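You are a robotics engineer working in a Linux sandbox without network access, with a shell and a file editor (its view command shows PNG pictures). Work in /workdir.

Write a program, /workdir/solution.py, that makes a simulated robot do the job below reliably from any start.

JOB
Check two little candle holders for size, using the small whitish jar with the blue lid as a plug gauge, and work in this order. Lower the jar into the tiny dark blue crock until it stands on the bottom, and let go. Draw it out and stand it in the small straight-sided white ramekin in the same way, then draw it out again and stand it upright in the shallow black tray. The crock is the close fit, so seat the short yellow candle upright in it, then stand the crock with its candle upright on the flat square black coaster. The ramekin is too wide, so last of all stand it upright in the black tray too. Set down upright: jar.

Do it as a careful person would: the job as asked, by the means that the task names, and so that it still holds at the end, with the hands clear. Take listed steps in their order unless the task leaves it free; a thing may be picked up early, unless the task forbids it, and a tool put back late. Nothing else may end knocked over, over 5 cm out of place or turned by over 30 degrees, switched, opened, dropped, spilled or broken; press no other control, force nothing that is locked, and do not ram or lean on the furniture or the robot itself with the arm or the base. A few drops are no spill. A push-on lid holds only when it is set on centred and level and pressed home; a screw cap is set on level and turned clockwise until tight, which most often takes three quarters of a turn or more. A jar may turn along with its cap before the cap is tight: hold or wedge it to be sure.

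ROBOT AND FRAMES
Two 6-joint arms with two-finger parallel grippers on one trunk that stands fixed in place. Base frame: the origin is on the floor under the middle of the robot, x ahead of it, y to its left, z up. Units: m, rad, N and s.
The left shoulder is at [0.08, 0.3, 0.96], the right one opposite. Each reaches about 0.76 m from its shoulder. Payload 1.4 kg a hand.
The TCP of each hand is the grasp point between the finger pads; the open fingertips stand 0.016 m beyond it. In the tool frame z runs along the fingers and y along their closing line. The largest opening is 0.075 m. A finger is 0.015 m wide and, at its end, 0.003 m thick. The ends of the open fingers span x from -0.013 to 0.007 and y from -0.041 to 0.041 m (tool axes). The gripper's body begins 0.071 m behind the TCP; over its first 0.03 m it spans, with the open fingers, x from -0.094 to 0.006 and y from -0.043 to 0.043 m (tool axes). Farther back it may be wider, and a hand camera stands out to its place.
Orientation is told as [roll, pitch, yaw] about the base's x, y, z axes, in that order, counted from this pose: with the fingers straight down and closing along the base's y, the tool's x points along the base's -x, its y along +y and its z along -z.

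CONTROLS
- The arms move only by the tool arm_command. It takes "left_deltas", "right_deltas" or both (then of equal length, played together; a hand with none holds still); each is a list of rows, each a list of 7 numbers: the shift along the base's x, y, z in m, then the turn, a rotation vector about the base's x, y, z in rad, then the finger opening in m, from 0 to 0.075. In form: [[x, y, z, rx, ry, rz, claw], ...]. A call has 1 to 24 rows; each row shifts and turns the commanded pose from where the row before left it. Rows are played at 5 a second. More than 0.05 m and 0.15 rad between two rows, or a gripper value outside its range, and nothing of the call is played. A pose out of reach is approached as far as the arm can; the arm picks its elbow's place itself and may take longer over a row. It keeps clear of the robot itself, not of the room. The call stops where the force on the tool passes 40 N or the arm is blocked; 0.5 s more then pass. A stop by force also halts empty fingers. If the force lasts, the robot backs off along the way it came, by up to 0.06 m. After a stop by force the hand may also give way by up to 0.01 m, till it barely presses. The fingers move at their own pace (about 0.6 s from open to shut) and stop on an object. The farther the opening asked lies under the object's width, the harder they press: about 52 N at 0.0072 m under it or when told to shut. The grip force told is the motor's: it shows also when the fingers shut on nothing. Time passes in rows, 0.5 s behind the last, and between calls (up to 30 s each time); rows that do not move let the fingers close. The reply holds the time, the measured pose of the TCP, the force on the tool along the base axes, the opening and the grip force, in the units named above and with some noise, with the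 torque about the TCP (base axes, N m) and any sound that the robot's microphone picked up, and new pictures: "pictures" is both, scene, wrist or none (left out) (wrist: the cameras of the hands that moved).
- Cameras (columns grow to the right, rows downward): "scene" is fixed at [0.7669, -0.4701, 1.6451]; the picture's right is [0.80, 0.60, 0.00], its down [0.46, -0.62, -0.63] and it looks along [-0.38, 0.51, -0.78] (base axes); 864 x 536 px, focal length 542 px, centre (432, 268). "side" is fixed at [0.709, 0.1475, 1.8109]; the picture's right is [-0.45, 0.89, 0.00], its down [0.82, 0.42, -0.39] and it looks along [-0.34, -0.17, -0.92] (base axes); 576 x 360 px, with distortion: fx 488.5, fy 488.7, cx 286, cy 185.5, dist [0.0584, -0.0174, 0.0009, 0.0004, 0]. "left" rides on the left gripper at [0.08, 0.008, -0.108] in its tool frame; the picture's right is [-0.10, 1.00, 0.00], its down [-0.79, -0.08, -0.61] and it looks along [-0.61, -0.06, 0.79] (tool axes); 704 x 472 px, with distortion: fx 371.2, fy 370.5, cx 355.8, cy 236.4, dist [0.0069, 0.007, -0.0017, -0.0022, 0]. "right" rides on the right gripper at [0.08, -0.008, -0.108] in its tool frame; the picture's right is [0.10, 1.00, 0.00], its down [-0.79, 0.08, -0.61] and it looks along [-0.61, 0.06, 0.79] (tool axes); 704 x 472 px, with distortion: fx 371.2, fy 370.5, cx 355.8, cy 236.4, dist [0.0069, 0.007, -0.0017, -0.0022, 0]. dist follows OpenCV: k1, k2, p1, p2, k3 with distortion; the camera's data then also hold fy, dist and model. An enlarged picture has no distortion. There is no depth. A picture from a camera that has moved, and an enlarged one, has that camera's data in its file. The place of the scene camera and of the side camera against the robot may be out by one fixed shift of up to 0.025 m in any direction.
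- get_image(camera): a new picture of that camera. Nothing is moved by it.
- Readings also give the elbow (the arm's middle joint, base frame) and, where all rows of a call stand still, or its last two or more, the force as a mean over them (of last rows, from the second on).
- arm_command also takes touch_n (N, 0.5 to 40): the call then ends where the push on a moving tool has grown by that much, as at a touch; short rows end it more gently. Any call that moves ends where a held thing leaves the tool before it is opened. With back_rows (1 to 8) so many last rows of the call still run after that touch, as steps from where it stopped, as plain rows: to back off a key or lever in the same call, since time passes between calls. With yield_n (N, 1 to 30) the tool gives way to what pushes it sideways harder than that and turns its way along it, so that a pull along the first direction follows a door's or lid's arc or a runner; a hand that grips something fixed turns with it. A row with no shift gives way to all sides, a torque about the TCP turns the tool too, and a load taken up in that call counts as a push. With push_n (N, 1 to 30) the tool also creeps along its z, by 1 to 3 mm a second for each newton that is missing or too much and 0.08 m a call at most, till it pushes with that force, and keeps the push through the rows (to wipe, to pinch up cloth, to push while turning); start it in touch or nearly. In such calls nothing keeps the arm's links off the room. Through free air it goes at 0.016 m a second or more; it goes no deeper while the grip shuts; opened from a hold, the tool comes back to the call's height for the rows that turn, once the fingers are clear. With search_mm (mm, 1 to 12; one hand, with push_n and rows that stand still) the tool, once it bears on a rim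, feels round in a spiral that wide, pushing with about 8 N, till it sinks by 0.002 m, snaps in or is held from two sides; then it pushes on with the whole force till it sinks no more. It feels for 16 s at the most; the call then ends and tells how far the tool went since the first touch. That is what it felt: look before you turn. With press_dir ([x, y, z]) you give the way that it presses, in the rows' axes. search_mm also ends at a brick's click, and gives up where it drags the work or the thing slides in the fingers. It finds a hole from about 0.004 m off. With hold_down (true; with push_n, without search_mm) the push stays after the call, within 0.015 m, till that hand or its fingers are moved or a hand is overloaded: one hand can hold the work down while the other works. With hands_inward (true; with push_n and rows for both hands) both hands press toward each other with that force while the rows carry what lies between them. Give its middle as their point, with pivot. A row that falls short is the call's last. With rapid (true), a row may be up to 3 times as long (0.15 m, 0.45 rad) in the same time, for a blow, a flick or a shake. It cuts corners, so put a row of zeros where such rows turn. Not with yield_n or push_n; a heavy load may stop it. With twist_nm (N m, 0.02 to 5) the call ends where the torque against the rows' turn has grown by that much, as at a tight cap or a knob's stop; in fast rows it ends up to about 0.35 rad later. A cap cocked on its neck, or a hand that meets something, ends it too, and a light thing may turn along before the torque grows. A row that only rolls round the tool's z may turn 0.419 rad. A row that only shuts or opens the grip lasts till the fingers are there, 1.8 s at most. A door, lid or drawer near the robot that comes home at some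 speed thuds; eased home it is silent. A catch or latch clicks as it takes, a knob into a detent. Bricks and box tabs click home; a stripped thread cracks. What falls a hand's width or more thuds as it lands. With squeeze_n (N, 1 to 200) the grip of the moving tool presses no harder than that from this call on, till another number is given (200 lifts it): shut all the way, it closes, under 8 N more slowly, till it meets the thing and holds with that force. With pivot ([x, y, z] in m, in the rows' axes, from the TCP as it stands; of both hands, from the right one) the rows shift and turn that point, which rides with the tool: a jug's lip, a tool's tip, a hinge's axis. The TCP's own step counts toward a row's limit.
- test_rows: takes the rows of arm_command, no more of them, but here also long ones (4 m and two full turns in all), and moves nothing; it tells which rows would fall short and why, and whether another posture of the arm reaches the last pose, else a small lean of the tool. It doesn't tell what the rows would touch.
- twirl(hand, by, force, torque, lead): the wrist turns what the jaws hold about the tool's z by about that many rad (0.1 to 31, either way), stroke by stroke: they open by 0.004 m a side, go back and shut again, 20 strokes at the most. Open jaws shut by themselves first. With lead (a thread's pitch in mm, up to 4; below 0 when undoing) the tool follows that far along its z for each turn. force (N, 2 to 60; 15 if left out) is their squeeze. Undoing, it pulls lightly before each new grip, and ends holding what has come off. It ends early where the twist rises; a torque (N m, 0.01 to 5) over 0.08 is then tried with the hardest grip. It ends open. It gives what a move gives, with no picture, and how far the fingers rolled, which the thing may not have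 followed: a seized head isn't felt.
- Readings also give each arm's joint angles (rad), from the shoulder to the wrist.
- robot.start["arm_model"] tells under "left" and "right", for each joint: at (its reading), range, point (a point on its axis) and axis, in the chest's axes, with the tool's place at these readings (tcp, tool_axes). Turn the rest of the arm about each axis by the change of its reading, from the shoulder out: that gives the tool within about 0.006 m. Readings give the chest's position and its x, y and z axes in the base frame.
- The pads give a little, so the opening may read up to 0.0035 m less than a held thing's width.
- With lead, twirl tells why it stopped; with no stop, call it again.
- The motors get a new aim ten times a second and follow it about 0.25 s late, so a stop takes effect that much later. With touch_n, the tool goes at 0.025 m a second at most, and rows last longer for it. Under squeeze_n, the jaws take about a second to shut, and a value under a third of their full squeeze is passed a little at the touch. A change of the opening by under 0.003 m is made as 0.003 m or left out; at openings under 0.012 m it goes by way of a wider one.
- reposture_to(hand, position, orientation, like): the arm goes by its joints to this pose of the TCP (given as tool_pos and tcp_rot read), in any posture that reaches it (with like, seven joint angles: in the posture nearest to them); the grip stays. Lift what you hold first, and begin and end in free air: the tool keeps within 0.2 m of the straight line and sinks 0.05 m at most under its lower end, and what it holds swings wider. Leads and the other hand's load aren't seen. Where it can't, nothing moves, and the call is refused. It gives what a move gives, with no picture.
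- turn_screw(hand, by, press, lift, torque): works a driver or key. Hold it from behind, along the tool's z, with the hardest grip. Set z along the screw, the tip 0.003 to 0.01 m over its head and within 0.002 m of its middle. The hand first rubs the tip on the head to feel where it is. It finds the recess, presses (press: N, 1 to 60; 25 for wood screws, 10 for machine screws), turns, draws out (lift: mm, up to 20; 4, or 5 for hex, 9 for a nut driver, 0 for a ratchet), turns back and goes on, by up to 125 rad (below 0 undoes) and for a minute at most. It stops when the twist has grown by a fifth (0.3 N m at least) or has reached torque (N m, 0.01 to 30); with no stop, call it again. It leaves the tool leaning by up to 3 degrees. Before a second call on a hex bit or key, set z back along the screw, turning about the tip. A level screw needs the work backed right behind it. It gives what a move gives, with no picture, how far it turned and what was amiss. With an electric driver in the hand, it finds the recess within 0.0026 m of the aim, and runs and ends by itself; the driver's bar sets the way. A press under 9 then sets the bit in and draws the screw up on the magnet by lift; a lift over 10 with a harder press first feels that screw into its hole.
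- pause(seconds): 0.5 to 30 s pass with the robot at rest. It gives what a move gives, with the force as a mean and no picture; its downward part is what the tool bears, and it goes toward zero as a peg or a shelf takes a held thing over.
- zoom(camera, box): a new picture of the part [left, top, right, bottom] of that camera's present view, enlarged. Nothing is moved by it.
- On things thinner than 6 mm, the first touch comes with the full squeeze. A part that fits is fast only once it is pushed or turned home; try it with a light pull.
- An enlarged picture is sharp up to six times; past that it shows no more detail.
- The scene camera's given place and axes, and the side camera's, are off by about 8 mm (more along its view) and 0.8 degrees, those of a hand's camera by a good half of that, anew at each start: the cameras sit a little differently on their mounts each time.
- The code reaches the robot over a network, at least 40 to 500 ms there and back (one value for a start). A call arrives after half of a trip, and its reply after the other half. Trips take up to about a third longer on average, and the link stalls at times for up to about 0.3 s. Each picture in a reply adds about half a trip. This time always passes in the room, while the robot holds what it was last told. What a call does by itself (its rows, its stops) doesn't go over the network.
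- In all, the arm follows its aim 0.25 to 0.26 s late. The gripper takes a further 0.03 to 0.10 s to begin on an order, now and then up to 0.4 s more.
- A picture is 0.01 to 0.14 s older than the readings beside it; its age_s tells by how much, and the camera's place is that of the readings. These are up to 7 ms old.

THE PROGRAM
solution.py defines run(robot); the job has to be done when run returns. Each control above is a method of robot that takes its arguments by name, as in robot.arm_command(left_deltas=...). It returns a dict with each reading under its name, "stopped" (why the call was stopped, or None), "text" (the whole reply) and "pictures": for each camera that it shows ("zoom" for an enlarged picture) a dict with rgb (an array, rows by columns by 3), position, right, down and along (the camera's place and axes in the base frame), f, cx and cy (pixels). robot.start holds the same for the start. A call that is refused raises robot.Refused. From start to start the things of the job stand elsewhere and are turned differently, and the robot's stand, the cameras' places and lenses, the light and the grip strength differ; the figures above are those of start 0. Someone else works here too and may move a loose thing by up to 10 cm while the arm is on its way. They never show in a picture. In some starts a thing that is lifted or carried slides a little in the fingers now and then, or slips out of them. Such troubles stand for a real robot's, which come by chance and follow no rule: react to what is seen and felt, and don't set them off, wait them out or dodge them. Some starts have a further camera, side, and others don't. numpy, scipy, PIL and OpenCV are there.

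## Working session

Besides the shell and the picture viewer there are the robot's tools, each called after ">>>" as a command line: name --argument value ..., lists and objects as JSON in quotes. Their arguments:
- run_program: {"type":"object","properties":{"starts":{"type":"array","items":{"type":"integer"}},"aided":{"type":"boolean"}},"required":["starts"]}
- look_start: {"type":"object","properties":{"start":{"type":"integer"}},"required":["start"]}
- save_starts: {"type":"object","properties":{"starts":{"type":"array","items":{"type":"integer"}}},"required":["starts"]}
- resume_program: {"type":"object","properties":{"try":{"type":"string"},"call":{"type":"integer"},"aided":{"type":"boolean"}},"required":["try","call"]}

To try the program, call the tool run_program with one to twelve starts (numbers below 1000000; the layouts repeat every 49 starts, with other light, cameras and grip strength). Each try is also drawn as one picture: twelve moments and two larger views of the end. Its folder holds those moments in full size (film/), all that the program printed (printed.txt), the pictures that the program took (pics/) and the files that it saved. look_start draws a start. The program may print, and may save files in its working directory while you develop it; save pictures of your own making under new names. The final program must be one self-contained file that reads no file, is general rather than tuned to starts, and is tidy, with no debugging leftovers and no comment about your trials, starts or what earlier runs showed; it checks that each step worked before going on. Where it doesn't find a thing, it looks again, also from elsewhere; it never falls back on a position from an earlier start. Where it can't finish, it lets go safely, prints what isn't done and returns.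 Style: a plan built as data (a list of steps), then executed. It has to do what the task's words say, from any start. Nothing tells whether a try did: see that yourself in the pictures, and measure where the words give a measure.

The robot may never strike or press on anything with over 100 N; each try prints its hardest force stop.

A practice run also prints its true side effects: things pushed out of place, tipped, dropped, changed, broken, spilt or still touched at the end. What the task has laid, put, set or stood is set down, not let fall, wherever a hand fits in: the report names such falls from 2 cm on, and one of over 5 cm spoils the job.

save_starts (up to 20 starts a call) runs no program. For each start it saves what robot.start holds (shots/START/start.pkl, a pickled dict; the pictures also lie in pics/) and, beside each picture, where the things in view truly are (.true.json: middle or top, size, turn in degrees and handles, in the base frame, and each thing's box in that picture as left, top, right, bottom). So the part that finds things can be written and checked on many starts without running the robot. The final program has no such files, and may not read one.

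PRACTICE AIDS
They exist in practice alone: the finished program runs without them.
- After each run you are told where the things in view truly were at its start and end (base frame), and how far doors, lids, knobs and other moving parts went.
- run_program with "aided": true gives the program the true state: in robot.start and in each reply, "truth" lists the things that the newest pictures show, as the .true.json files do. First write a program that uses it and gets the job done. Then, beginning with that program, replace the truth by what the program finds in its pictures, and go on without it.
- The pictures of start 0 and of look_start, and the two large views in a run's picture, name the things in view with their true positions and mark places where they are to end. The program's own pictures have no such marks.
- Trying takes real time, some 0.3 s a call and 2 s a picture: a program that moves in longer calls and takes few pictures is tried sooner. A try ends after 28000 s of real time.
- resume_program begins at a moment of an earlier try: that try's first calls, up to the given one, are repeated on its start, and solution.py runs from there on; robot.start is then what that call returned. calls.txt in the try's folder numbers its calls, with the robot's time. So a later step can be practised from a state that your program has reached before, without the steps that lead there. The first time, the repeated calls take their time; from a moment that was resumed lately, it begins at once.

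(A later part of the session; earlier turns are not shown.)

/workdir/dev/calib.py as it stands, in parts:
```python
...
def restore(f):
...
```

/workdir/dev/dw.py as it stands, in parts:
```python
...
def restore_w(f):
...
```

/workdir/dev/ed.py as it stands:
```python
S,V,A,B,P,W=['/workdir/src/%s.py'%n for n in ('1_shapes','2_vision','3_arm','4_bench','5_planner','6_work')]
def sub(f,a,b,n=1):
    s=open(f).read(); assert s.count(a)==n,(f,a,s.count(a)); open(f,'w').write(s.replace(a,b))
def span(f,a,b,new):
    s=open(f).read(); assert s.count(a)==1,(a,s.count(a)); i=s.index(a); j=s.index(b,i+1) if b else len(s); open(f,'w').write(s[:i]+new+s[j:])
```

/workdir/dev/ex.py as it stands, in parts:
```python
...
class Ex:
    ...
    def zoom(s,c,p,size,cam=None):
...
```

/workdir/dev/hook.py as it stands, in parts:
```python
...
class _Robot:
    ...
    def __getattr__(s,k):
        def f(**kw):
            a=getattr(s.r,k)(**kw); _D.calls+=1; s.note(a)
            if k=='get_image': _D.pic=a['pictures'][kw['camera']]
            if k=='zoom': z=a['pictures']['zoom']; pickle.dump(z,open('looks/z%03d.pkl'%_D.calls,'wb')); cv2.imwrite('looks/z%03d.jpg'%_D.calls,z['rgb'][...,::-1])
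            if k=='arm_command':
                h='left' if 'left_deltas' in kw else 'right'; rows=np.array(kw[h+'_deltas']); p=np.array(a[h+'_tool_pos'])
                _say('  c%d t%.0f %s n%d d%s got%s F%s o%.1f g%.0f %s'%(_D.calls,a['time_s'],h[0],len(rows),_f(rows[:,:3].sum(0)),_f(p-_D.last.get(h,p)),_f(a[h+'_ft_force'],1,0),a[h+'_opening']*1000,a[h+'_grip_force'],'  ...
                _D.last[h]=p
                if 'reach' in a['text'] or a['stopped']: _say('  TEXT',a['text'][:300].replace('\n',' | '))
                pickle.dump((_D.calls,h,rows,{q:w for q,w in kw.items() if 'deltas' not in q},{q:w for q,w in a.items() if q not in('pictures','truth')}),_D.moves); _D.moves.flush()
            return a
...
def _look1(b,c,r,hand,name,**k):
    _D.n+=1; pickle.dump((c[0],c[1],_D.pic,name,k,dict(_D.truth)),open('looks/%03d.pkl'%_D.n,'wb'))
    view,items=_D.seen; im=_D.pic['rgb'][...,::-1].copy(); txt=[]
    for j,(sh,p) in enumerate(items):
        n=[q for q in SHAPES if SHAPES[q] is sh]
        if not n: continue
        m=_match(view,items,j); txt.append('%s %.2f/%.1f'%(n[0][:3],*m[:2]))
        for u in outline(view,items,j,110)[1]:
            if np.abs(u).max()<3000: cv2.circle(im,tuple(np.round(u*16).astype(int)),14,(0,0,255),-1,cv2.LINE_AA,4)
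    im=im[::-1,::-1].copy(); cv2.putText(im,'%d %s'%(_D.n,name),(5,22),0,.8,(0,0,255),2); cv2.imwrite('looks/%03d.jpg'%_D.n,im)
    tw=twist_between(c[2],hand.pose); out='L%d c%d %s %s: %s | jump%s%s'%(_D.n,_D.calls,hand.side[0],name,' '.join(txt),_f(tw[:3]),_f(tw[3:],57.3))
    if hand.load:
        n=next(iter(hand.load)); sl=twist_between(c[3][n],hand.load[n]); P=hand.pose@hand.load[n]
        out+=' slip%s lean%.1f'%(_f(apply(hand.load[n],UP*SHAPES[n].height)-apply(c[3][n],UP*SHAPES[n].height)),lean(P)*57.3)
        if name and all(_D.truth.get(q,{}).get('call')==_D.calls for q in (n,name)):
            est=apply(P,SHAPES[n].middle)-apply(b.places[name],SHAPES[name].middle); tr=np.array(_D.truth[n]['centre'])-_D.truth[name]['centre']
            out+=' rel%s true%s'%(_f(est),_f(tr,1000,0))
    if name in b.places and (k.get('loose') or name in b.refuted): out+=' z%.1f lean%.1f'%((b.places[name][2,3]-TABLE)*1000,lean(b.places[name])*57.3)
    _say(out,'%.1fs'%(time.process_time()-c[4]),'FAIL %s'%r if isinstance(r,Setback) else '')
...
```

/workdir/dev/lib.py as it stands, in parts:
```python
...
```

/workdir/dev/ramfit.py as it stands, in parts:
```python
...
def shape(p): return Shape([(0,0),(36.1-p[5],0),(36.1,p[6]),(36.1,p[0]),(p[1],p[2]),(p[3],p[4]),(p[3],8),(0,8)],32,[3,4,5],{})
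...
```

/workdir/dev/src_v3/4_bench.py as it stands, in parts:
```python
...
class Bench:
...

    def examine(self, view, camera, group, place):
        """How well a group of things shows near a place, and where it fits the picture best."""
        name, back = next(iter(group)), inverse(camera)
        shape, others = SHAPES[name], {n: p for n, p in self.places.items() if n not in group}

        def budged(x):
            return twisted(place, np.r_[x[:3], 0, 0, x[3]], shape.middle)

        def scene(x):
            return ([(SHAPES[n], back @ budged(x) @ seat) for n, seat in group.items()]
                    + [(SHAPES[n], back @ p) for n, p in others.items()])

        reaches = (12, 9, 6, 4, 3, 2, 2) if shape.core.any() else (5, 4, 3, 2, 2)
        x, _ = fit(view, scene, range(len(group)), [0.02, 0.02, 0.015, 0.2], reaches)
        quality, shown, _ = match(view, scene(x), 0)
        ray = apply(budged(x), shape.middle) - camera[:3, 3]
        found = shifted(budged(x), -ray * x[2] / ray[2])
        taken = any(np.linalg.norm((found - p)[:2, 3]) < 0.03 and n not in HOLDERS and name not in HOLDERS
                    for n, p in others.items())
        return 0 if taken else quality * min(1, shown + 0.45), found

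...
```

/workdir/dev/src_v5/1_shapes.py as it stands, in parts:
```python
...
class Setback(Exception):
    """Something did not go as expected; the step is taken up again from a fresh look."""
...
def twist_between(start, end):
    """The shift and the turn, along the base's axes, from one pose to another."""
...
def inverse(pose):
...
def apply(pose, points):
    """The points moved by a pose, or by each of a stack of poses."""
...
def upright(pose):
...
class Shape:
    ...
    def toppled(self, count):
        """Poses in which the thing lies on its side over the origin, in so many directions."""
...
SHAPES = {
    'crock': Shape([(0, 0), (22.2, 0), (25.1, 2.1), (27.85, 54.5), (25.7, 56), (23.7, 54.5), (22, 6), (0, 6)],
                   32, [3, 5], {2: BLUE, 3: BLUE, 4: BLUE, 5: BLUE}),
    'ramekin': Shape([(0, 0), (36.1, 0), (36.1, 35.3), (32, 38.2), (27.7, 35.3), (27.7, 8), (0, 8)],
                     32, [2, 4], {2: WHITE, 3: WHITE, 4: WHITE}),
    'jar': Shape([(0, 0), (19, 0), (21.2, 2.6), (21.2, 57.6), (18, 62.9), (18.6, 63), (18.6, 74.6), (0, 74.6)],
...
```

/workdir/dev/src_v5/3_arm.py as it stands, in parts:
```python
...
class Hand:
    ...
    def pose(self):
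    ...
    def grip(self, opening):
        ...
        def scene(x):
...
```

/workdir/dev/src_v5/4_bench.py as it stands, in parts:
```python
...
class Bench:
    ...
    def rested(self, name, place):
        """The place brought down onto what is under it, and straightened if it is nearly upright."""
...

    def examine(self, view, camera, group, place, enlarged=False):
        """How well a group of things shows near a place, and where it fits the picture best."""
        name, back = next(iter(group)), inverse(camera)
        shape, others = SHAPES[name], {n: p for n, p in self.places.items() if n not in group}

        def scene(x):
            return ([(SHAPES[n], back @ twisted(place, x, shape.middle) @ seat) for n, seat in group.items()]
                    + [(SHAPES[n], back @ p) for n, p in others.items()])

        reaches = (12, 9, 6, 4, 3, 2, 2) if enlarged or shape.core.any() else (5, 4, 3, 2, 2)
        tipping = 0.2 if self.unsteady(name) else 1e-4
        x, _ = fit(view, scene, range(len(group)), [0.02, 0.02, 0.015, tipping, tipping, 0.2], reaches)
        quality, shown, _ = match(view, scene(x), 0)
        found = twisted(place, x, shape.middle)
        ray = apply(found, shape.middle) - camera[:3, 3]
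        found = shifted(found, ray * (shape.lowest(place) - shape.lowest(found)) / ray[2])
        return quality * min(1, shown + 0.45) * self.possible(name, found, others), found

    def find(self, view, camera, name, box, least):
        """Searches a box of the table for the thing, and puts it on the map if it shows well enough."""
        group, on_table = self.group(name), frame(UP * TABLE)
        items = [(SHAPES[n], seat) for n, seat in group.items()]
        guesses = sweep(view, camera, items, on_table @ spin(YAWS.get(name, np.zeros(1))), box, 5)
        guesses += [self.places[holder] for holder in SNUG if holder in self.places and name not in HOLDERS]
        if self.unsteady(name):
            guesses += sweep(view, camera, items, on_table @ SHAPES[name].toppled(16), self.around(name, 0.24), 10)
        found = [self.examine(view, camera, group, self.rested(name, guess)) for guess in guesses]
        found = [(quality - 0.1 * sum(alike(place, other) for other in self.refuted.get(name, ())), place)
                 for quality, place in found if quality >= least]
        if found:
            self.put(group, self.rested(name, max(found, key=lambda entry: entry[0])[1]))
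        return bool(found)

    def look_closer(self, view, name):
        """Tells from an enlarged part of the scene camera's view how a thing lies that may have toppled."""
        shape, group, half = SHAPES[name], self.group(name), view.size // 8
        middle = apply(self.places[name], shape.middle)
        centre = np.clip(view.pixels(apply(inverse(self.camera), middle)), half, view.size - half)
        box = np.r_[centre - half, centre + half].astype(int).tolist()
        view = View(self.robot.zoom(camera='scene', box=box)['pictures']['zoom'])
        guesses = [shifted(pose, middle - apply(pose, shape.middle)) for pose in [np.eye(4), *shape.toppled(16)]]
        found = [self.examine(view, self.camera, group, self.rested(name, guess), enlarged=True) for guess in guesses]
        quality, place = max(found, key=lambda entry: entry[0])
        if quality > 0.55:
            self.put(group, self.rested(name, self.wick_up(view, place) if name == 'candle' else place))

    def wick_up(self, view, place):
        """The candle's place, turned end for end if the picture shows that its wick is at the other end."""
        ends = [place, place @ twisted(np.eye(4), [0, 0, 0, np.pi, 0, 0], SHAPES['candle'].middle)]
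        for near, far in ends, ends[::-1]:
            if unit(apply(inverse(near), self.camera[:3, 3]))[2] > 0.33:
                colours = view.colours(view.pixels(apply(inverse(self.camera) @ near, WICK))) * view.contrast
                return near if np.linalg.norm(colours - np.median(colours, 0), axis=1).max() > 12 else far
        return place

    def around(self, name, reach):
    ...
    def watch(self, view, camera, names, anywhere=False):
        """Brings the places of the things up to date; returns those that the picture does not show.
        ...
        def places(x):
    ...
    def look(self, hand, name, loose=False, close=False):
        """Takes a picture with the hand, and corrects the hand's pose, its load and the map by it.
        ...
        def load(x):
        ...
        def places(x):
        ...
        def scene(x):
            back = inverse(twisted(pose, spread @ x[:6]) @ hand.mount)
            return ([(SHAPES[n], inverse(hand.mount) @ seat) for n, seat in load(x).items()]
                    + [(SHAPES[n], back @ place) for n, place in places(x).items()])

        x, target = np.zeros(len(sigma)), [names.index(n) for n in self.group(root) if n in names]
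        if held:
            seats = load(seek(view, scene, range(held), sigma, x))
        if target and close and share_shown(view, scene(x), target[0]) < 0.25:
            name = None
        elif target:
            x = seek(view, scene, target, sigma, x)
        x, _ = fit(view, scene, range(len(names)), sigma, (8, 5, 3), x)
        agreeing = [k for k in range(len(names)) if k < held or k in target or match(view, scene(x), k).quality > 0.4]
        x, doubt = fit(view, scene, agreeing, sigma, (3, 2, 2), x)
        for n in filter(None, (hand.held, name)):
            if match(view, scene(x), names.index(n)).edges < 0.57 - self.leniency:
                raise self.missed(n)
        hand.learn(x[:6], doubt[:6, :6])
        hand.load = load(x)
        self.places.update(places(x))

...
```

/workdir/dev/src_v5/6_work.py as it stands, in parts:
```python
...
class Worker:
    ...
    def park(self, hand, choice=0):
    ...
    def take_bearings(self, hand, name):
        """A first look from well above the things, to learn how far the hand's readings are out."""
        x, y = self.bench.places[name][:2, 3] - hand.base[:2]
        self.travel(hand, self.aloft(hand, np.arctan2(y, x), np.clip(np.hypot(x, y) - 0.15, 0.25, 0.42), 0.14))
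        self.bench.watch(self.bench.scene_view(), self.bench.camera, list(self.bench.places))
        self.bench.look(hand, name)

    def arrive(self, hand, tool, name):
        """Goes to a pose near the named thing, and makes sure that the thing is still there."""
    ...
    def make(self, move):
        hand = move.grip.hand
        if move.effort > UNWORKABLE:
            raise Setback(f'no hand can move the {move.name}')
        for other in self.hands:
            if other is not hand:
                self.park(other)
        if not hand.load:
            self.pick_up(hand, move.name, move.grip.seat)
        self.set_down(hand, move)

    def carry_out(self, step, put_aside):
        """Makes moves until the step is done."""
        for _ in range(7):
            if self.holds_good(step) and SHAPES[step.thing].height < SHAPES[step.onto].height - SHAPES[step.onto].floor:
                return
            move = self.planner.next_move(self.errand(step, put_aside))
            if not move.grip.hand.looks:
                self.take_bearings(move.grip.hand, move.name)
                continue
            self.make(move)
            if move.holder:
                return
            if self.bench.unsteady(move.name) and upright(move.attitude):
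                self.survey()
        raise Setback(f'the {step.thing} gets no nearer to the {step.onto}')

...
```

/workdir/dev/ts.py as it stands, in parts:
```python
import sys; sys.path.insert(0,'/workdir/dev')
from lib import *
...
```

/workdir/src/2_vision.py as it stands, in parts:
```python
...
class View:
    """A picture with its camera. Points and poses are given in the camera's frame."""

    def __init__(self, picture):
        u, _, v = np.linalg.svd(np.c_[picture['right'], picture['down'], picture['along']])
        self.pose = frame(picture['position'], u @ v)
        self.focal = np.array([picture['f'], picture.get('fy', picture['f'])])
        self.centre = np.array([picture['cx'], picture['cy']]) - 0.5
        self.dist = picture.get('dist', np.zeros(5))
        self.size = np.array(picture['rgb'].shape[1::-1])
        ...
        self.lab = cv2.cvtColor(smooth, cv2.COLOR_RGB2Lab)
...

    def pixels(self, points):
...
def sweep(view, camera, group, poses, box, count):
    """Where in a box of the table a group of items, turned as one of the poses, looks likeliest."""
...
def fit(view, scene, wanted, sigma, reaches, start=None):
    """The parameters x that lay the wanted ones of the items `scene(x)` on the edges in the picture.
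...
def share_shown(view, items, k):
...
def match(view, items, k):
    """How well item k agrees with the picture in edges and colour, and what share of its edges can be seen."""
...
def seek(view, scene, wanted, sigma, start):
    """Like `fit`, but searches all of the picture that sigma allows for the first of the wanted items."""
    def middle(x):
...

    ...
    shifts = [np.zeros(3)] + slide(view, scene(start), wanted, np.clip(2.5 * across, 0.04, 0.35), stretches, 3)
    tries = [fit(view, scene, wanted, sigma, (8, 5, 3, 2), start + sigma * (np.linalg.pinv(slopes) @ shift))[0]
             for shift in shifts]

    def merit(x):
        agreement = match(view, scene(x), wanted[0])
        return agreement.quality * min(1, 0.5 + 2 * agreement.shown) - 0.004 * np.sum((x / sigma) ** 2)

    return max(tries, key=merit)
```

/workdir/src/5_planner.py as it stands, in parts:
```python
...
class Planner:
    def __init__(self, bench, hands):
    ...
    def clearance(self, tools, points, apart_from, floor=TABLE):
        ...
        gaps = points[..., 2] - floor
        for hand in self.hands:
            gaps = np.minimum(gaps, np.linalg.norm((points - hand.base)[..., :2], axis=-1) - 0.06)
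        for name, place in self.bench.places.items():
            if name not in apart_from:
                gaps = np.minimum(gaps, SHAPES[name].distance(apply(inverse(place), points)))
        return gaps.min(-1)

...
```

View /tmp/s0.png

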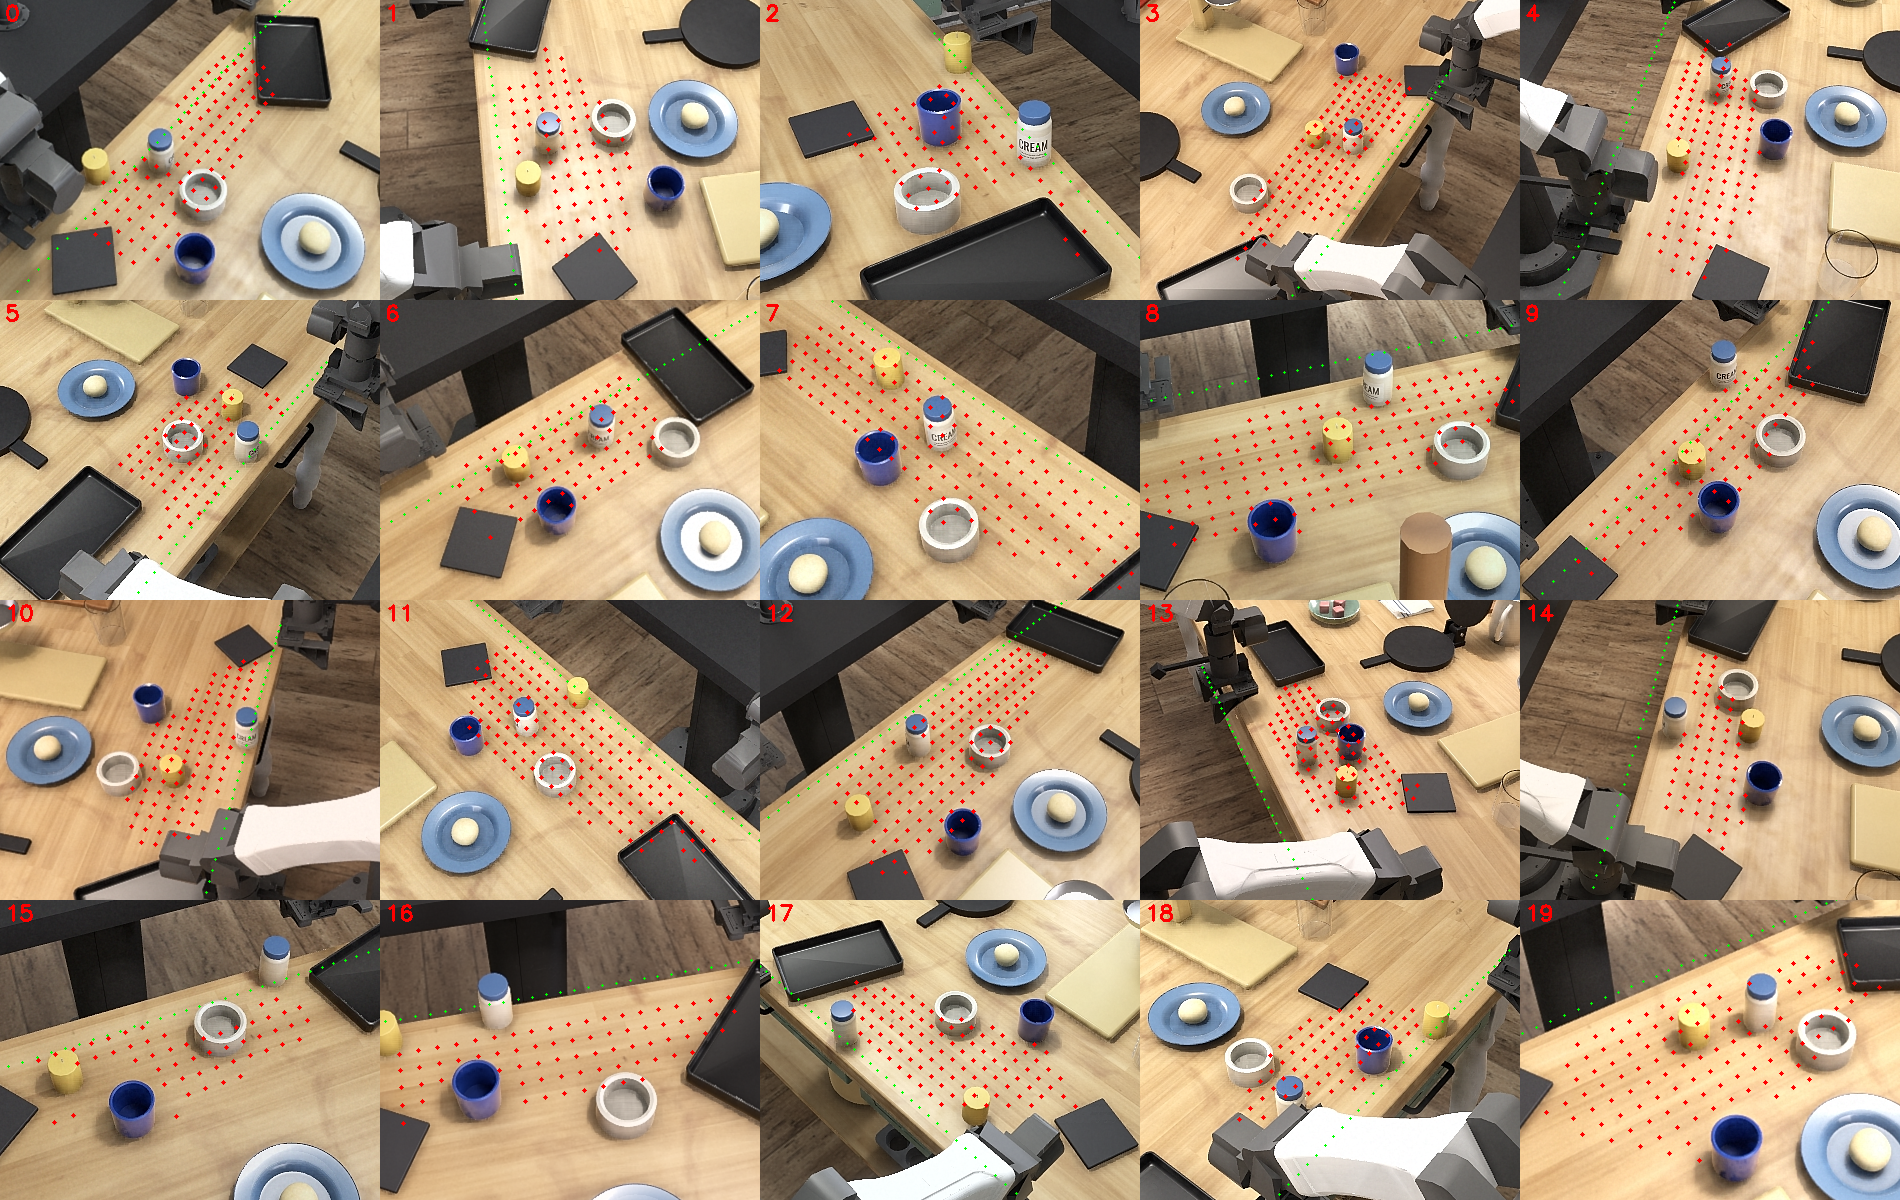

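View /tmp/s1.png

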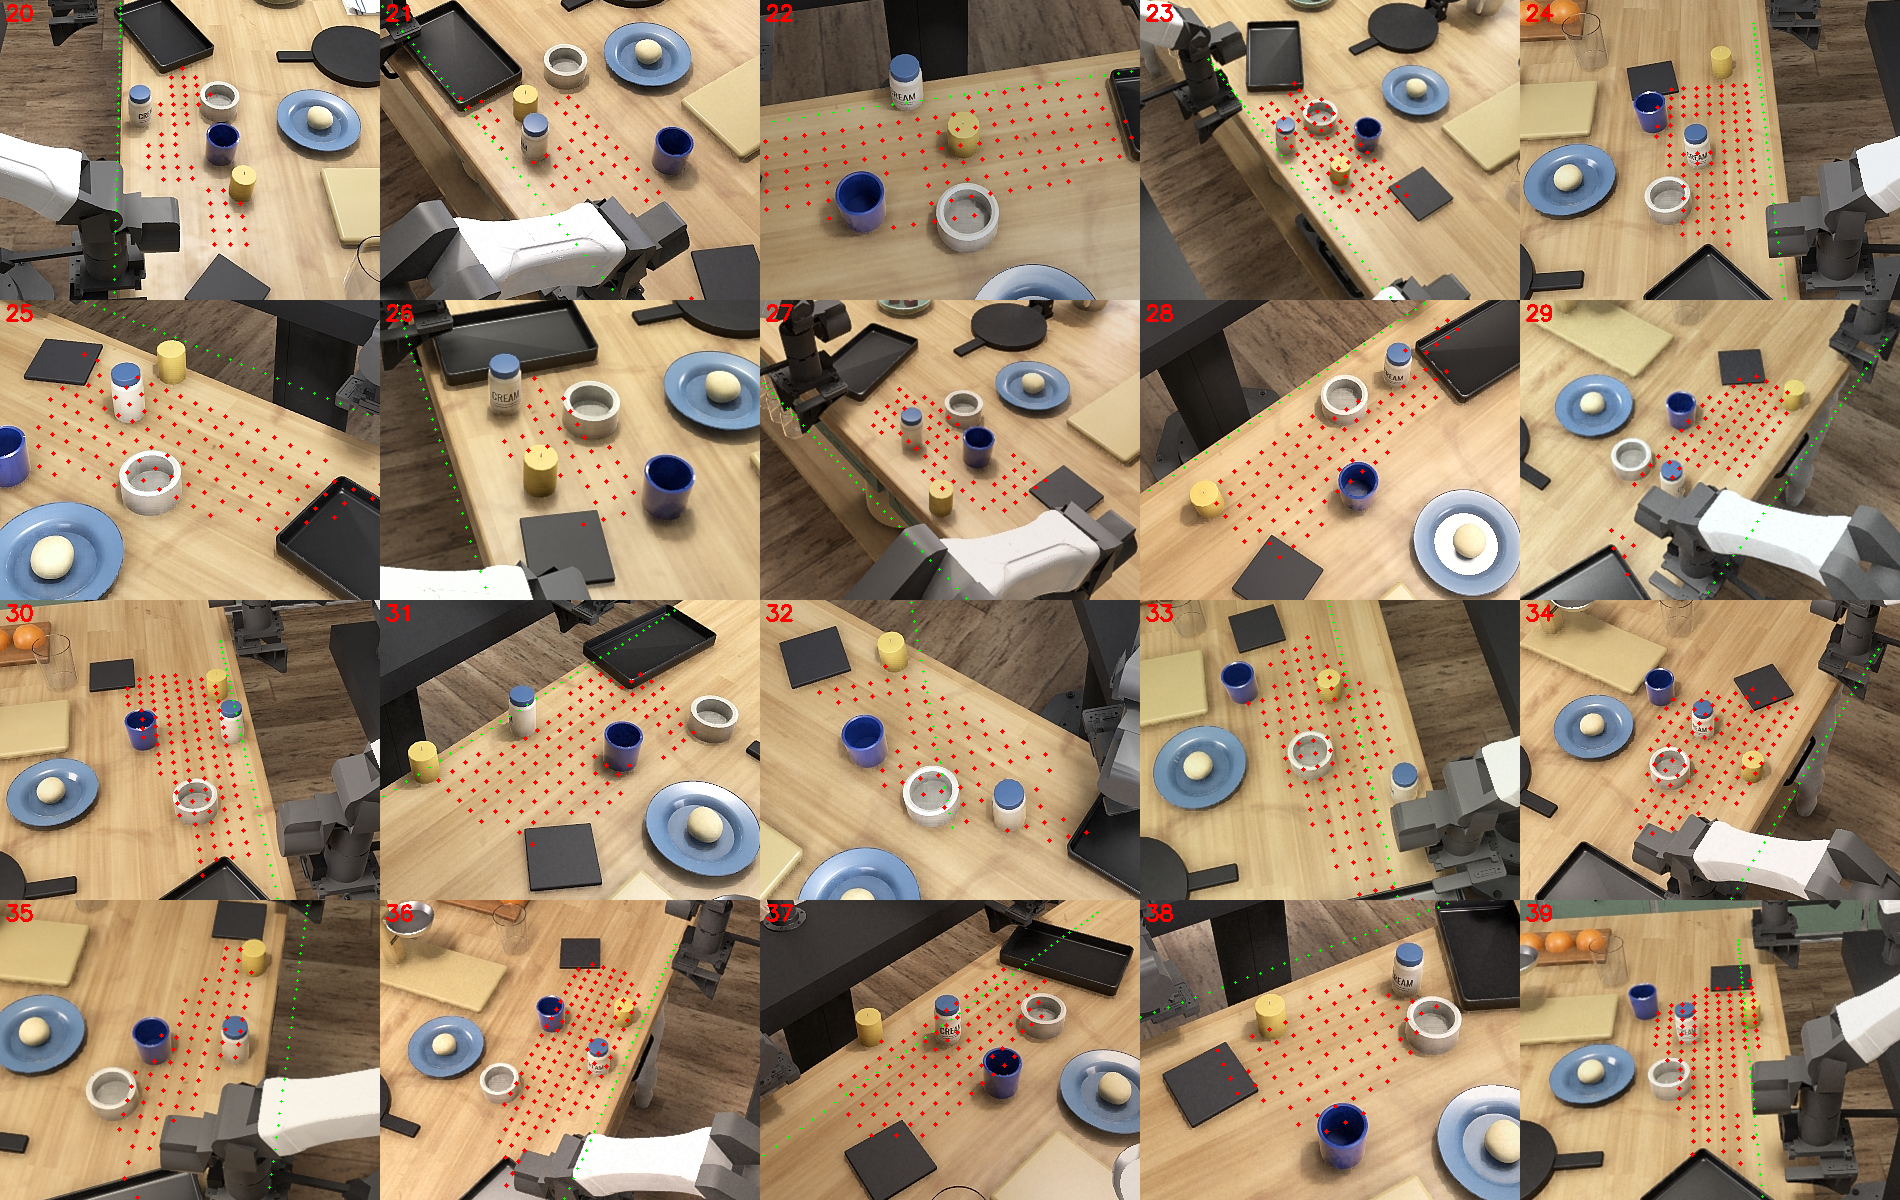

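```bash
cd /workdir/dev && cat > /tmp/e.py <<'E'
import sys; sys.path.insert(0,'/workdir/dev')
from ed import *
# first look at the whole scene
sub(V,'''    """Like `fit`, but searches all of the picture that sigma allows for the first of the wanted items."""''','''    """Like `fit`, but searches all of the picture that sigma allows for the wanted items."""''')
sub(V,'''    tries = [fit(view, scene, wanted, sigma, (8, 5, 3, 2), start + sigma * (np.linalg.pinv(slopes) @ shift))[0]
             for shift in shifts]

    def merit(x):
        agreement = match(view, scene(x), wanted[0])
        return agreement.quality * min(1, 0.5 + 2 * agreement.shown) - 0.004 * np.sum((x / sigma) ** 2)
''','''    reaches = (14, 11, 8, 5, 3, 2) if len(wanted) > 2 else (8, 5, 3, 2)
    tries = [fit(view, scene, wanted, sigma, reaches, start + sigma * (np.linalg.pinv(slopes) @ shift))[0]
             for shift in shifts]

    def merit(x):
        agreements = [match(view, scene(x), k) for k in wanted]
        return sum(quality * min(1, 0.5 + 2 * shown) for quality, shown, _ in agreements) - 0.004 * np.sum((x / sigma) ** 2)
''')
sub(B,'''        if target and close and share_shown(view, scene(x), target[0]) < 0.25:
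            name = None
''','''        if near and not hand.looks:
            x = seek(view, scene, sorted(range(len(names)), key=lambda k: -share_shown(view, scene(x), k)), sigma, x)
        elif target and close and share_shown(view, scene(x), target[0]) < 0.25:
            name = None
''')
sub(B,'''        x, doubt = fit(view, scene, agreeing, sigma, (3, 2, 2), x)
''','''        x, doubt = fit(view, scene, agreeing, sigma, (3, 2, 2), x) if agreeing else (x, np.eye(len(x)))
        if not hand.looks and len(agreeing) < 2:
            raise Setback(f'the {hand.side} hand cannot take its bearings')
''')
sub(W,'''        self.bench.look(hand, name)

    def arrive(''','''        self.bench.look(hand, None)

    def arrive(''')
sub(W,'''        for other in self.hands:
            if other is not hand:
                self.park(other)
        if not hand.load:''','''        if not hand.load:''')
sub(W,'''            if not move.grip.hand.looks:
''','''            for hand in self.hands:
                if hand is not move.grip.hand:
                    self.park(hand)
            if not move.grip.hand.looks:
''')
# zoom search
span(B,'    def look_closer(self, view, name):','    def wick_up(','''    def look_closer(self, view, name):
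        """Tells from an enlarged part of the scene camera's view how a thing lies that may have toppled."""
        half, middle = view.size // 8, apply(inverse(self.camera) @ self.places[name], SHAPES[name].middle)
        centre = np.clip(view.pixels(middle), half, view.size - half)
        box = np.r_[centre - half, centre + half].astype(int).tolist()
        view = View(self.robot.zoom(camera='scene', box=box)['pictures']['zoom'])
        if self.find(view, self.camera, name, self.around(name, 0.06), 0.55) and name == 'candle':
            self.places[name] = self.rested(name, self.wick_up(view, self.places[name]))

''')
sub(B,'''    def examine(self, view, camera, group, place, enlarged=False):''','''    def examine(self, view, camera, group, place):''')
sub(B,'''if enlarged or shape.core.any() else''','''if view.enlarged or shape.core.any() else''')
sub(B,'''            guesses += sweep(view, camera, items, on_table @ SHAPES[name].toppled(16), self.around(name, 0.24), 10)
''','''            box = box if view.enlarged else self.around(name, 0.24)
            guesses += sweep(view, camera, items, on_table @ SHAPES[name].toppled(16), box, 10)
''')
sub(V,'''    def __init__(self, picture):
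''','''    def __init__(self, picture, enlarged=False):
        self.enlarged = enlarged
''')
sub(B,'''['pictures']['zoom'])''','''['pictures']['zoom'], enlarged=True)''')
E
python /tmp/e.py; cat tz.py | head -30; cat relook.py
```

```text
from dw import *
import time
run='/workdir/runs/023_start27/looks/'
for w,z in (('w013','z189'),('w016','z235'),('w018','z258'),('w023','z329')):
    B,v,pic,camera,names,k,truth,calls=restore_w(run+w+'.pkl'); zp=pickle.load(open(run+z+'.pkl','rb'))
    B.robot=types.SimpleNamespace(zoom=lambda **k:{'pictures':{'zoom':zp}})
    ex=B.examine
    def e(view,*a,**k):
        r=ex(view,*a,**k); L.append((view.focal[0]>1000,round(float(r[0]),2),np.round(r[1][:3,2],1).tolist())); return r
    B.examine=e; L=[]; t=time.time()
    B.watch(v,B.camera,['candle'],**k); print(w,np.round(B.places['candle'][:3,2],2),'%.1fs'%(time.time()-t)); print('  ',sorted([l[1:] for l in L if not l[0]])[::-1][:4]); print('  ',L[-17][1:],sorted([l[1:] for l in L if l[0]])[::-1][:6])
# re-run the recorded looks with the present source, chaining nothing: relative error to the truth
from calib import *
import collections,lib
R=collections.defaultdict(list); want=sys.argv[2].split(',')
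for f in sorted(glob.glob('/workdir/runs/0[1-9]*/looks/[0-9]*.pkl'))[int(sys.argv[1])::2]:
    if f<'/workdir/runs/015': continue
    B,H,pic,n,k,truth=restore(f); H.last_view=None
    if not H.load or not n or not (H.held in want or n in want): continue
    try: B.look(H,n,**k)
    except Setback as e: print(f,e); continue
    last=max(t['call'] for t in truth.values())
    if all(truth[q]['call']==last for q in (n,H.held)):
        mid=lambda q:UP*truth[q]['size'][2]/2
        e=(apply(H.pose@H.load[H.held],mid(H.held))-apply(B.places[n],mid(n))-np.array(truth[H.held]['centre'])+truth[n]['centre'])*1000
        R[H.held,n].append((np.hypot(*e[:2]),e[2],f.split('/')[3],f[-7:-4]))
for k,v in R.items():
    a=np.array([x[:2] for x in v]); print(k,len(v),'xy',np.round(np.percentile(a[:,0],[50,90,100]),1),'z',np.round(np.percentile(a[:,1],[0,10,50,90,100]),1),[(x[2],x[3],round(x[0])) for x in sorted(v)[-3:]])
```

```bash
cd /workdir/dev && cat > tz.py <<'E'
from dw import *
import time,os
for run in sorted(glob.glob('/workdir/runs/02[3-9]*/looks/'))[int(sys.argv[1])::2]:
    for w in sorted(glob.glob(run+'w*.pkl')):
        B,v,pic,camera,names,k,truth,calls=restore_w(w)
        if not os.path.exists(run+'z%03d.pkl'%(calls+1)): continue
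        n=[calls]
        def zoom(**kw):
            n[0]+=1
            if not os.path.exists(run+'z%03d.pkl'%n[0]): n[0]-=1
            return {'pictures':{'zoom':pickle.load(open(run+'z%03d.pkl'%n[0],'rb'))}}
        B.robot=types.SimpleNamespace(zoom=zoom); t=time.time()
        ex=B.examine; L=[]
        def e(view,c,g,p):
            r=ex(view,c,g,p)
            if view.enlarged: L.append((round(float(r[0]),2),next(iter(g)),bool(upright(r[1]))))
            return r
        B.examine=e
        un=B.watch(v,B.camera,names,**k); ref=np.median([apply(B.places[q],SHAPES[q].middle)[:2]-truth[q]['centre'][:2] for q in B.places if q in truth],0)
        print(w[14:].replace('/looks',''),un,'%.1fs'%(time.time()-t),*['| %s ax%s true %s err%s best up %.2f lie %.2f'%(q,np.round(B.places[q][:3,2],1),truth[q]['tilt'],np.round((apply(B.places[q],SHAPES[q].middle)[:2]-truth[q]['centre'][:2]-ref)*1000),max([l[0] for l in L if l[1]==q and l[2]],default=0),max([l[0] for l in L if l[1]==q and not l[2]],default=0)) for q in B.refuted if q in B.places],flush=True)
E
(OMP_NUM_THREADS=1 python tz.py 0 > /tmp/o0 2>&1 & OMP_NUM_THREADS=1 python tz.py 1 > /tmp/o1 2>&1; wait); cat /tmp/o0 /tmp/o1 | cut -c1-240
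```

```text
023_start27/w013.pkl [] 1.9s | candle ax[ 0.  1. -0.] true 90 err[0. 1.] best up 0.23 lie 0.99
023_start27/w016.pkl [] 2.0s | candle ax[0. 0. 1.] true 0 err[1. 1.] best up 0.96 lie 0.81
023_start27/w018.pkl [] 1.9s | candle ax[0. 0. 1.] true 0 err[2. 1.] best up 0.94 lie 0.80
023_start27/w023.pkl [] 1.8s | candle ax[0. 0. 1.] true 0 err[1. 1.] best up 0.93 lie 0.81
025_start19/w007.pkl [] 1.8s | jar ax[0. 0. 1.] true 0 err[-0.  1.] best up 0.76 lie 0.52
025_start19/w010.pkl [] 1.7s | jar ax[0. 0. 1.] true 0 err[-1.  2.] best up 0.74 lie 0.44
025_start19/w020.pkl [] 3.4s | crock ax[0. 0. 1.] true 0 err[-2.  2.] best up 0.59 lie 0.23 | candle ax[0. 0. 1.] true 0 err[-1.  2.] best up 0.66 lie 0.39
025_start19/w022.pkl [] 3.5s | crock ax[0. 0. 1.] true 0 err[-1.  1.] best up 0.63 lie 0.28 | candle ax[0. 0. 1.] true 0 err[-1.  2.] best up 0.76 lie 0.45
025_start19/w023.pkl [] 1.3s | crock ax[ 0.7  0.7 -0.1] true 0 err[-2. -0.] best up 0.00 lie 0.00 | candle ax[0.4 0.9 0. ] true 0 err[-25.  18.] best up 0.14 lie 0.51
025_start19/w024.pkl [] 2.4s | crock ax[0. 0. 1.] true 0 err[ 3. -2.] best up 0.72 lie 0.44 | candle ax[0. 0. 1.] true 0 err[-3.  4.] best up 0.57 lie 0.51
025_start19/w027.pkl [] 3.1s | crock ax[0. 0. 1.] true 0 err[-3.  2.] best up 0.42 lie 0.16 | candle ax[0. 0. 1.] true 0 err[-1.  1.] best up 0.76 lie 0.59
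025_start19/w033.pkl [] 1.8s | candle ax[ 0.2 -0.   1. ] true 0 err[-2. -0.] best up 0.26 lie 0.58
025_start23/w005.pkl [] 1.6s | jar ax[ 0.8 -0.6 -0. ] true 90 err[-0. -0.] best up 0.22 lie 0.34
025_start23/w007.pkl [] 1.6s | jar ax[ 0.8 -0.6 -0. ] true 90 err[-0. -0.] best up 0.23 lie 0.34
025_start23/w009.pkl [] 1.6s | jar ax[ 0.8 -0.6 -0. ] true 90 err[ 0. -0.] best up 0.20 lie 0.33
025_start23/w011.pkl [] 1.5s | jar ax[ 0.8 -0.6 -0. ] true 90 err[ 0. -0.] best up 0.22 lie 0.33
025_start23/w012.pkl [] 1.5s | jar ax[ 0.8 -0.6 -0. ] true 90 err[ 0. -0.] best up 0.23 lie 0.34
025_start23/w013.pkl [] 1.4s | jar ax[ 0.8 -0.6 -0. ] true 90 err[ 1. -0.] best up 0.21 lie 0.35
025_start23/w015.pkl [] 1.4s | jar ax[ 0.8 -0.6 -0. ] true 90 err[ 0. -0.] best up 0.21 lie 0.36
025_start23/w016.pkl [] 1.4s | jar ax[ 0.8 -0.6 -0. ] true 90 err[ 0. -0.] best up 0.22 lie 0.34
025_start26/w005.pkl [] 1.5s | jar ax[0. 0. 1.] true 0 err[0. 0.] best up 0.68 lie 0.28
025_start26/w019.pkl [] 1.9s | candle ax[0. 0. 1.] true 0 err[-1. -3.] best up 0.79 lie 0.57
025_start26/w024.pkl [] 1.8s | candle ax[-0.1 -0.1  1. ] true 0 err[-1.  1.] best up 0.34 lie 0.56
024_start28/w015.pkl ['candle'] 2.5s | crock ax[-0.9  0.5  0. ] true 88 err[1. 0.] best up 0.27 lie 0.89
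024_start28/w024.pkl ['candle'] 3.0s | crock ax[-0.9  0.5  0. ] true 88 err[1. 0.] best up 0.23 lie 0.89 | candle ax[-0.9  0.5  0.1] true 90 err[2. 0.] best up 0.00 lie 0.00
024_start28/w035.pkl [] 3.4s | crock ax[0. 0. 1.] true 0 err[ 1. -0.] best up 0.94 lie 0.25 | candle ax[0. 0. 1.] true 0 err[0. 1.] best up 0.86 lie 0.53
024_start28/w040.pkl [] 2.0s | candle ax[0. 0. 1.] true 0 err[ 0. -0.] best up 0.89 lie 0.47
```

```bash
cd /workdir/dev && cat > fl.py <<'E'
# replay all first looks
from calib import *
import time
for f in sorted(glob.glob('/workdir/runs/0*/looks/[0-9]*.pkl'))[::1]:
    if f<'/workdir/runs/016' or hash(f)*0+int(f.split('start')[1].split('/')[0])%2!=int(sys.argv[1]): continue
    b,h=pickle.load(open(f,'rb'))[:2]
    if pickle.loads(h)['looks']: continue
    B,H,pic,n,k,truth=restore(f); H.last_view=None; p0=H.pose; t=time.time()
    try: B.look(H,None)
    except Setback as e: print(f,e); continue
    t=time.time()-t
    it=[(SHAPES[q],inverse(H.pose@H.mount)@p) for q,p in B.places.items()]
    print(f[14:].replace('/looks',''),'%.1fs'%t,np.round(twist_between(p0,H.pose)[:3]*1000),' '.join('%s %.2f/%.1f'%(q[:3],*match(H.last_view,it,j)[:2]) for j,q in enumerate(B.places)),flush=True)
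E
(OMP_NUM_THREADS=1 python fl.py 0 > /tmp/o0 2>&1 & OMP_NUM_THREADS=1 python fl.py 1 > /tmp/o1 2>&1; wait); cat /tmp/o0 /tmp/o1 | cut -c1-240
```

```text
016_start10/001.pkl 1.6s [ -3. -35.  -8.] ram 0.96/0.9 cro 0.82/0.5 can 0.97/0.8 jar 0.87/1.0 coa 0.97/0.8 tra 0.57/0.2
016_start10/019.pkl 1.5s [ -2. -14.  -8.] ram 0.94/0.8 cro 0.54/0.1 can 0.96/1.0 coa 0.98/0.5 tra 0.80/0.3 jar 0.91/0.8
016_start12/001.pkl 1.6s [-12.  -5.   4.] ram 0.98/0.8 cro 0.82/0.4 can 0.91/1.0 jar 0.79/1.0 tra 0.85/0.9 coa 0.98/0.8
016_start12/019.pkl 1.2s [-13.  -1.  -1.] ram 0.95/0.8 cro 0.83/0.7 can 0.93/1.0 tra 0.00/0.0 coa 1.00/0.6 jar 0.88/0.8
016_start14/001.pkl 1.3s [-2. -5. -6.] ram 0.99/0.9 cro 0.97/0.5 can 0.99/1.0 jar 0.80/1.0 tra 0.71/0.2 coa 0.99/0.5
016_start14/018.pkl 1.3s [-4. 17. -8.] ram 0.94/0.8 cro 0.83/0.1 can 0.98/0.6 tra 0.86/0.6 coa 0.98/1.0 jar 0.82/0.8
016_start8/001.pkl 1.2s [ 8. -9. -6.] ram 0.98/0.9 cro 0.83/1.0 can 0.91/0.7 jar 0.85/1.0 tra 0.91/0.7 coa 0.00/0.0
016_start8/010.pkl 1.4s [ 7.  4. -1.] ram 0.98/1.0 cro 0.84/0.6 can 0.96/1.0 tra 0.98/0.5 coa 0.99/1.0 jar 0.98/0.3
017_start16/001.pkl 1.4s [14.  2.  4.] ram 1.00/1.0 cro 0.86/0.6 can 0.91/1.0 jar 0.91/1.0 tra 0.91/0.7 coa 0.70/1.0
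017_start16/021.pkl 1.4s [17.  3. -0.] ram 0.95/0.8 cro 0.74/1.0 can 0.97/0.2 tra 0.98/0.5 coa 0.97/0.6 jar 0.87/0.8
019_start18/001.pkl 1.4s [-16.  23.   3.] ram 0.99/0.7 cro 0.77/0.7 can 0.92/1.0 jar 0.84/1.0 tra 0.61/0.5 coa 0.86/0.1
019_start18/025.pkl 1.4s [-15.  22.   8.] ram 0.95/0.9 cro 0.76/1.0 can 0.92/1.0 tra 0.71/0.7 coa 0.13/0.2 jar 0.86/0.8
020_start20/001.pkl 1.1s [-25.  -6.   4.] ram 0.91/0.6 cro 0.95/0.8 can 0.95/1.0 jar 0.86/1.0 tra 0.80/0.6 coa 0.00/0.0
020_start20/010.pkl 1.3s [-28.  -1.   2.] ram 0.91/0.8 cro 0.84/0.8 can 0.95/1.0 tra 0.48/0.3 coa 1.00/0.6 jar 0.92/0.6
021_start22/001.pkl 1.3s [ 2.  3. -2.] ram 0.97/1.0 cro 0.94/0.4 can 0.57/0.7 jar 0.85/1.0 tra 0.68/0.5 coa 0.97/0.5
021_start22/032.pkl 1.4s [-0. 13.  1.] ram 0.95/0.8 cro 0.81/0.2 can 0.96/1.0 tra 0.81/0.2 coa 0.98/1.0 jar 0.92/0.8
022_start24/001.pkl 1.3s [-6. -8.  4.] ram 0.97/0.8 cro 0.84/0.6 can 0.86/0.4 jar 0.84/1.0 tra 0.71/0.8 coa 0.97/1.0
022_start24/018.pkl 1.3s [-13.  -4.  -9.] ram 0.28/0.8 cro 0.51/0.2 can 0.77/0.8 tra 0.13/0.4 coa 0.99/0.8 jar 0.52/0.8
024_start28/001.pkl 1.1s [21. -4. -4.] ram 0.85/1.0 cro 0.84/1.0 can 0.00/0.0 jar 0.71/1.0 tra 0.68/0.5 coa 0.00/0.0
024_start28/018.pkl 1.3s [17. 11. -6.] ram 0.94/0.8 cro 0.74/0.8 can 0.92/1.0 tra 0.77/0.5 coa 0.23/0.3 jar 0.89/0.8
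025_start26/001.pkl 1.5s [-24. -13.  -3.] ram 0.96/0.4 cro 0.86/1.0 can 0.91/0.8 jar 0.81/1.0 tra 0.83/0.6 coa 0.92/0.8
025_start26/011.pkl 1.5s [-16.  -9.   2.] ram 0.97/1.0 cro 0.85/0.4 can 0.96/1.0 tra 0.98/0.6 coa 0.98/0.9 jar 0.92/0.3
025_start32/001.pkl 0.9s [-13. -26.  -9.] ram 0.98/0.7 cro 0.90/1.0 can 0.00/0.0 jar 0.92/1.0 tra 0.60/0.3 coa 0.81/0.2
025_start34/001.pkl 1.4s [ 3. -4.  3.] ram 0.95/0.8 cro 0.86/1.0 can 0.98/1.0 jar 0.84/0.8 tra 0.93/0.5 coa 0.97/1.0
025_start34/002.pkl 1.4s [ 3. -3.  4.] ram 0.96/0.9 cro 0.85/1.0 can 0.96/1.0 jar 0.83/0.7 tra 0.95/0.5 coa 0.97/1.0
025_start34/003.pkl 1.4s [ 3. -3.  3.] ram 0.99/0.6 cro 0.84/1.0 can 0.95/1.0 jar 0.86/0.8 tra 0.94/0.5 coa 0.97/1.0
016_start11/001.pkl 1.8s [1. 7. 3.] ram 0.90/0.7 cro 0.77/0.6 can 0.93/1.0 jar 0.81/1.0 tra 0.76/1.0 coa 0.96/0.5
016_start11/019.pkl 1.6s [ 3. 11. -1.] ram 0.97/0.8 cro 0.85/0.4 can 0.94/1.0 tra 0.68/0.2 coa 0.98/1.0 jar 0.90/0.8
016_start13/001.pkl 1.5s [-2. 22. -1.] ram 0.91/0.7 cro 0.82/0.8 can 0.92/0.5 jar 0.78/1.0 tra 0.84/0.4 coa 1.00/0.6
016_start13/033.pkl 1.4s [ 2.  9. -7.] ram 0.98/1.0 cro 0.86/1.0 tra 0.19/0.4 coa 0.86/0.9 jar 0.98/0.1 can 0.98/0.5
016_start15/001.pkl 0.9s [-20.  -6.   4.] ram 0.87/1.0 cro 0.00/0.0 can 0.00/0.0 jar 0.78/1.0 tra 0.77/0.7 coa 0.00/0.0
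016_start15/018.pkl 1.3s [-17. -11.   1.] ram 0.97/0.8 cro 0.83/1.0 can 0.99/0.2 tra 0.95/0.2 coa 1.00/0.6 jar 0.91/0.8
016_start9/001.pkl 1.3s [-0.  8. -3.] ram 0.95/1.0 cro 0.94/0.4 can 0.91/1.0 jar 0.85/1.0 tra 0.88/0.8 coa 0.00/0.0
016_start9/010.pkl 1.3s [-4.  6.  6.] ram 0.94/0.9 cro 0.89/0.7 can 0.93/1.0 tra 0.00/0.0 coa 0.98/1.0 jar 0.88/0.6
018_start17/001.pkl 0.8s [-18.  13.  10.] ram 0.95/1.0 cro 0.00/0.0 can 0.00/0.0 jar 0.86/1.0 tra 0.81/0.8 coa 0.00/0.0
018_start17/021.pkl 1.4s [-14.  14.  -6.] ram 0.94/0.8 cro 0.64/1.0 can 0.88/1.0 tra 0.80/0.4 coa 0.80/0.7 jar 0.87/0.8
023_start27/001.pkl 1.6s [ 15. -11.   3.] ram 0.96/1.0 cro 0.88/0.7 can 0.93/1.0 jar 0.74/1.0 tra 0.69/0.7 coa 1.00/0.7
023_start27/010.pkl 1.4s [17. -9.  5.] ram 0.92/0.8 cro 0.91/0.8 can 0.97/1.0 tra 0.04/0.0 coa 0.99/0.8 jar 0.93/0.7
023_start27/059.pkl 1.4s [17. -9. -2.] ram 0.84/0.5 cro 0.63/1.0 tra 0.75/0.9 coa 0.99/0.9 jar 0.62/0.9 can 0.84/0.5
025_start19/001.pkl 1.2s [-20.  23.   3.] ram 0.00/0.0 cro 0.81/1.0 can 0.98/0.9 jar 0.76/0.7 tra 0.90/1.0 coa 0.95/0.4
025_start19/009.pkl 1.1s [-11.  30.  -1.] ram 1.00/0.8 can 0.00/1.0 jar 0.27/0.3 tra 0.69/1.0 coa 0.00/0.0 cro 0.89/1.0
025_start19/010.pkl 1.5s [-19.  24.   0.] ram 0.95/1.0 can 0.91/0.5 jar 0.89/1.0 tra 0.98/0.5 coa 1.00/0.7 cro 0.88/1.0
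025_start19/051.pkl 1.2s [-13.  26.  -0.] ram 0.90/0.7 tra 0.87/0.8 coa 0.00/0.0 jar 0.85/1.0 cro 0.73/1.0 can 0.97/0.4
025_start19/062.pkl 0.9s [-19.  24.   2.] ram 0.98/1.0 tra 0.95/0.6 coa 0.00/0.0 jar 0.86/0.8 cro 0.00/0.0 can 0.00/0.0
025_start21/001.pkl 1.1s [17.  5.  4.] ram 0.99/0.8 cro 0.86/1.0 can 0.98/0.8 jar 0.89/1.0 tra 0.87/0.9 coa 0.00/0.0
025_start21/018.pkl 1.6s [21.  3.  1.] ram 0.95/0.8 cro 0.76/0.6 can 0.89/1.0 tra 0.00/0.2 coa 0.87/0.6 jar 0.89/0.8
025_start23/001.pkl 1.5s [-7.  4.  4.] ram 0.96/0.8 cro 0.87/0.9 can 0.93/0.6 jar 0.83/1.0 tra 0.75/0.7 coa 0.98/0.4
025_start23/005.pkl 1.6s [-5.  3.  3.] ram 0.99/0.8 cro 0.98/0.5 can 0.93/1.0 tra 0.99/0.8 coa 0.99/0.6 jar 0.00/0.8
025_start23/006.pkl 1.5s [-3.  2.  3.] ram 0.98/0.8 cro 0.96/0.5 can 0.92/1.0 tra 0.97/0.7 coa 0.99/0.6 jar 0.64/0.8
025_start23/007.pkl 1.5s [-5.  4.  3.] ram 0.99/0.8 cro 0.97/0.5 can 0.93/1.0 tra 0.88/0.7 coa 0.76/0.6 jar 0.79/0.9
025_start23/008.pkl 1.5s [-5.  4.  3.] ram 0.98/0.8 cro 0.94/0.5 can 0.93/1.0 tra 0.90/0.7 coa 0.75/0.6 jar 0.94/0.9
025_start25/001.pkl 1.4s [9. 1. 4.] ram 1.00/0.4 cro 0.82/1.0 can 0.92/1.0 jar 0.83/0.7 tra 0.93/0.5 coa 0.96/0.9
025_start25/018.pkl 1.3s [ 4. -1. 10.] ram 0.93/0.9 can 0.96/1.0 tra 0.65/0.4 coa 1.00/1.0 cro 0.84/0.8 jar 0.93/0.7
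025_start35/001.pkl 1.2s [ 1. -1. -2.] ram 0.94/0.9 cro 0.86/0.5 can 0.78/0.1 jar 0.85/1.0 tra 0.74/0.2 coa 0.99/0.3
025_start35/033.pkl 1.3s [-0. -7.  2.] ram 0.96/0.9 cro 0.85/1.0 tra 0.84/0.5 coa 0.97/0.2 jar 0.00/0.0 can 1.00/0.5
```

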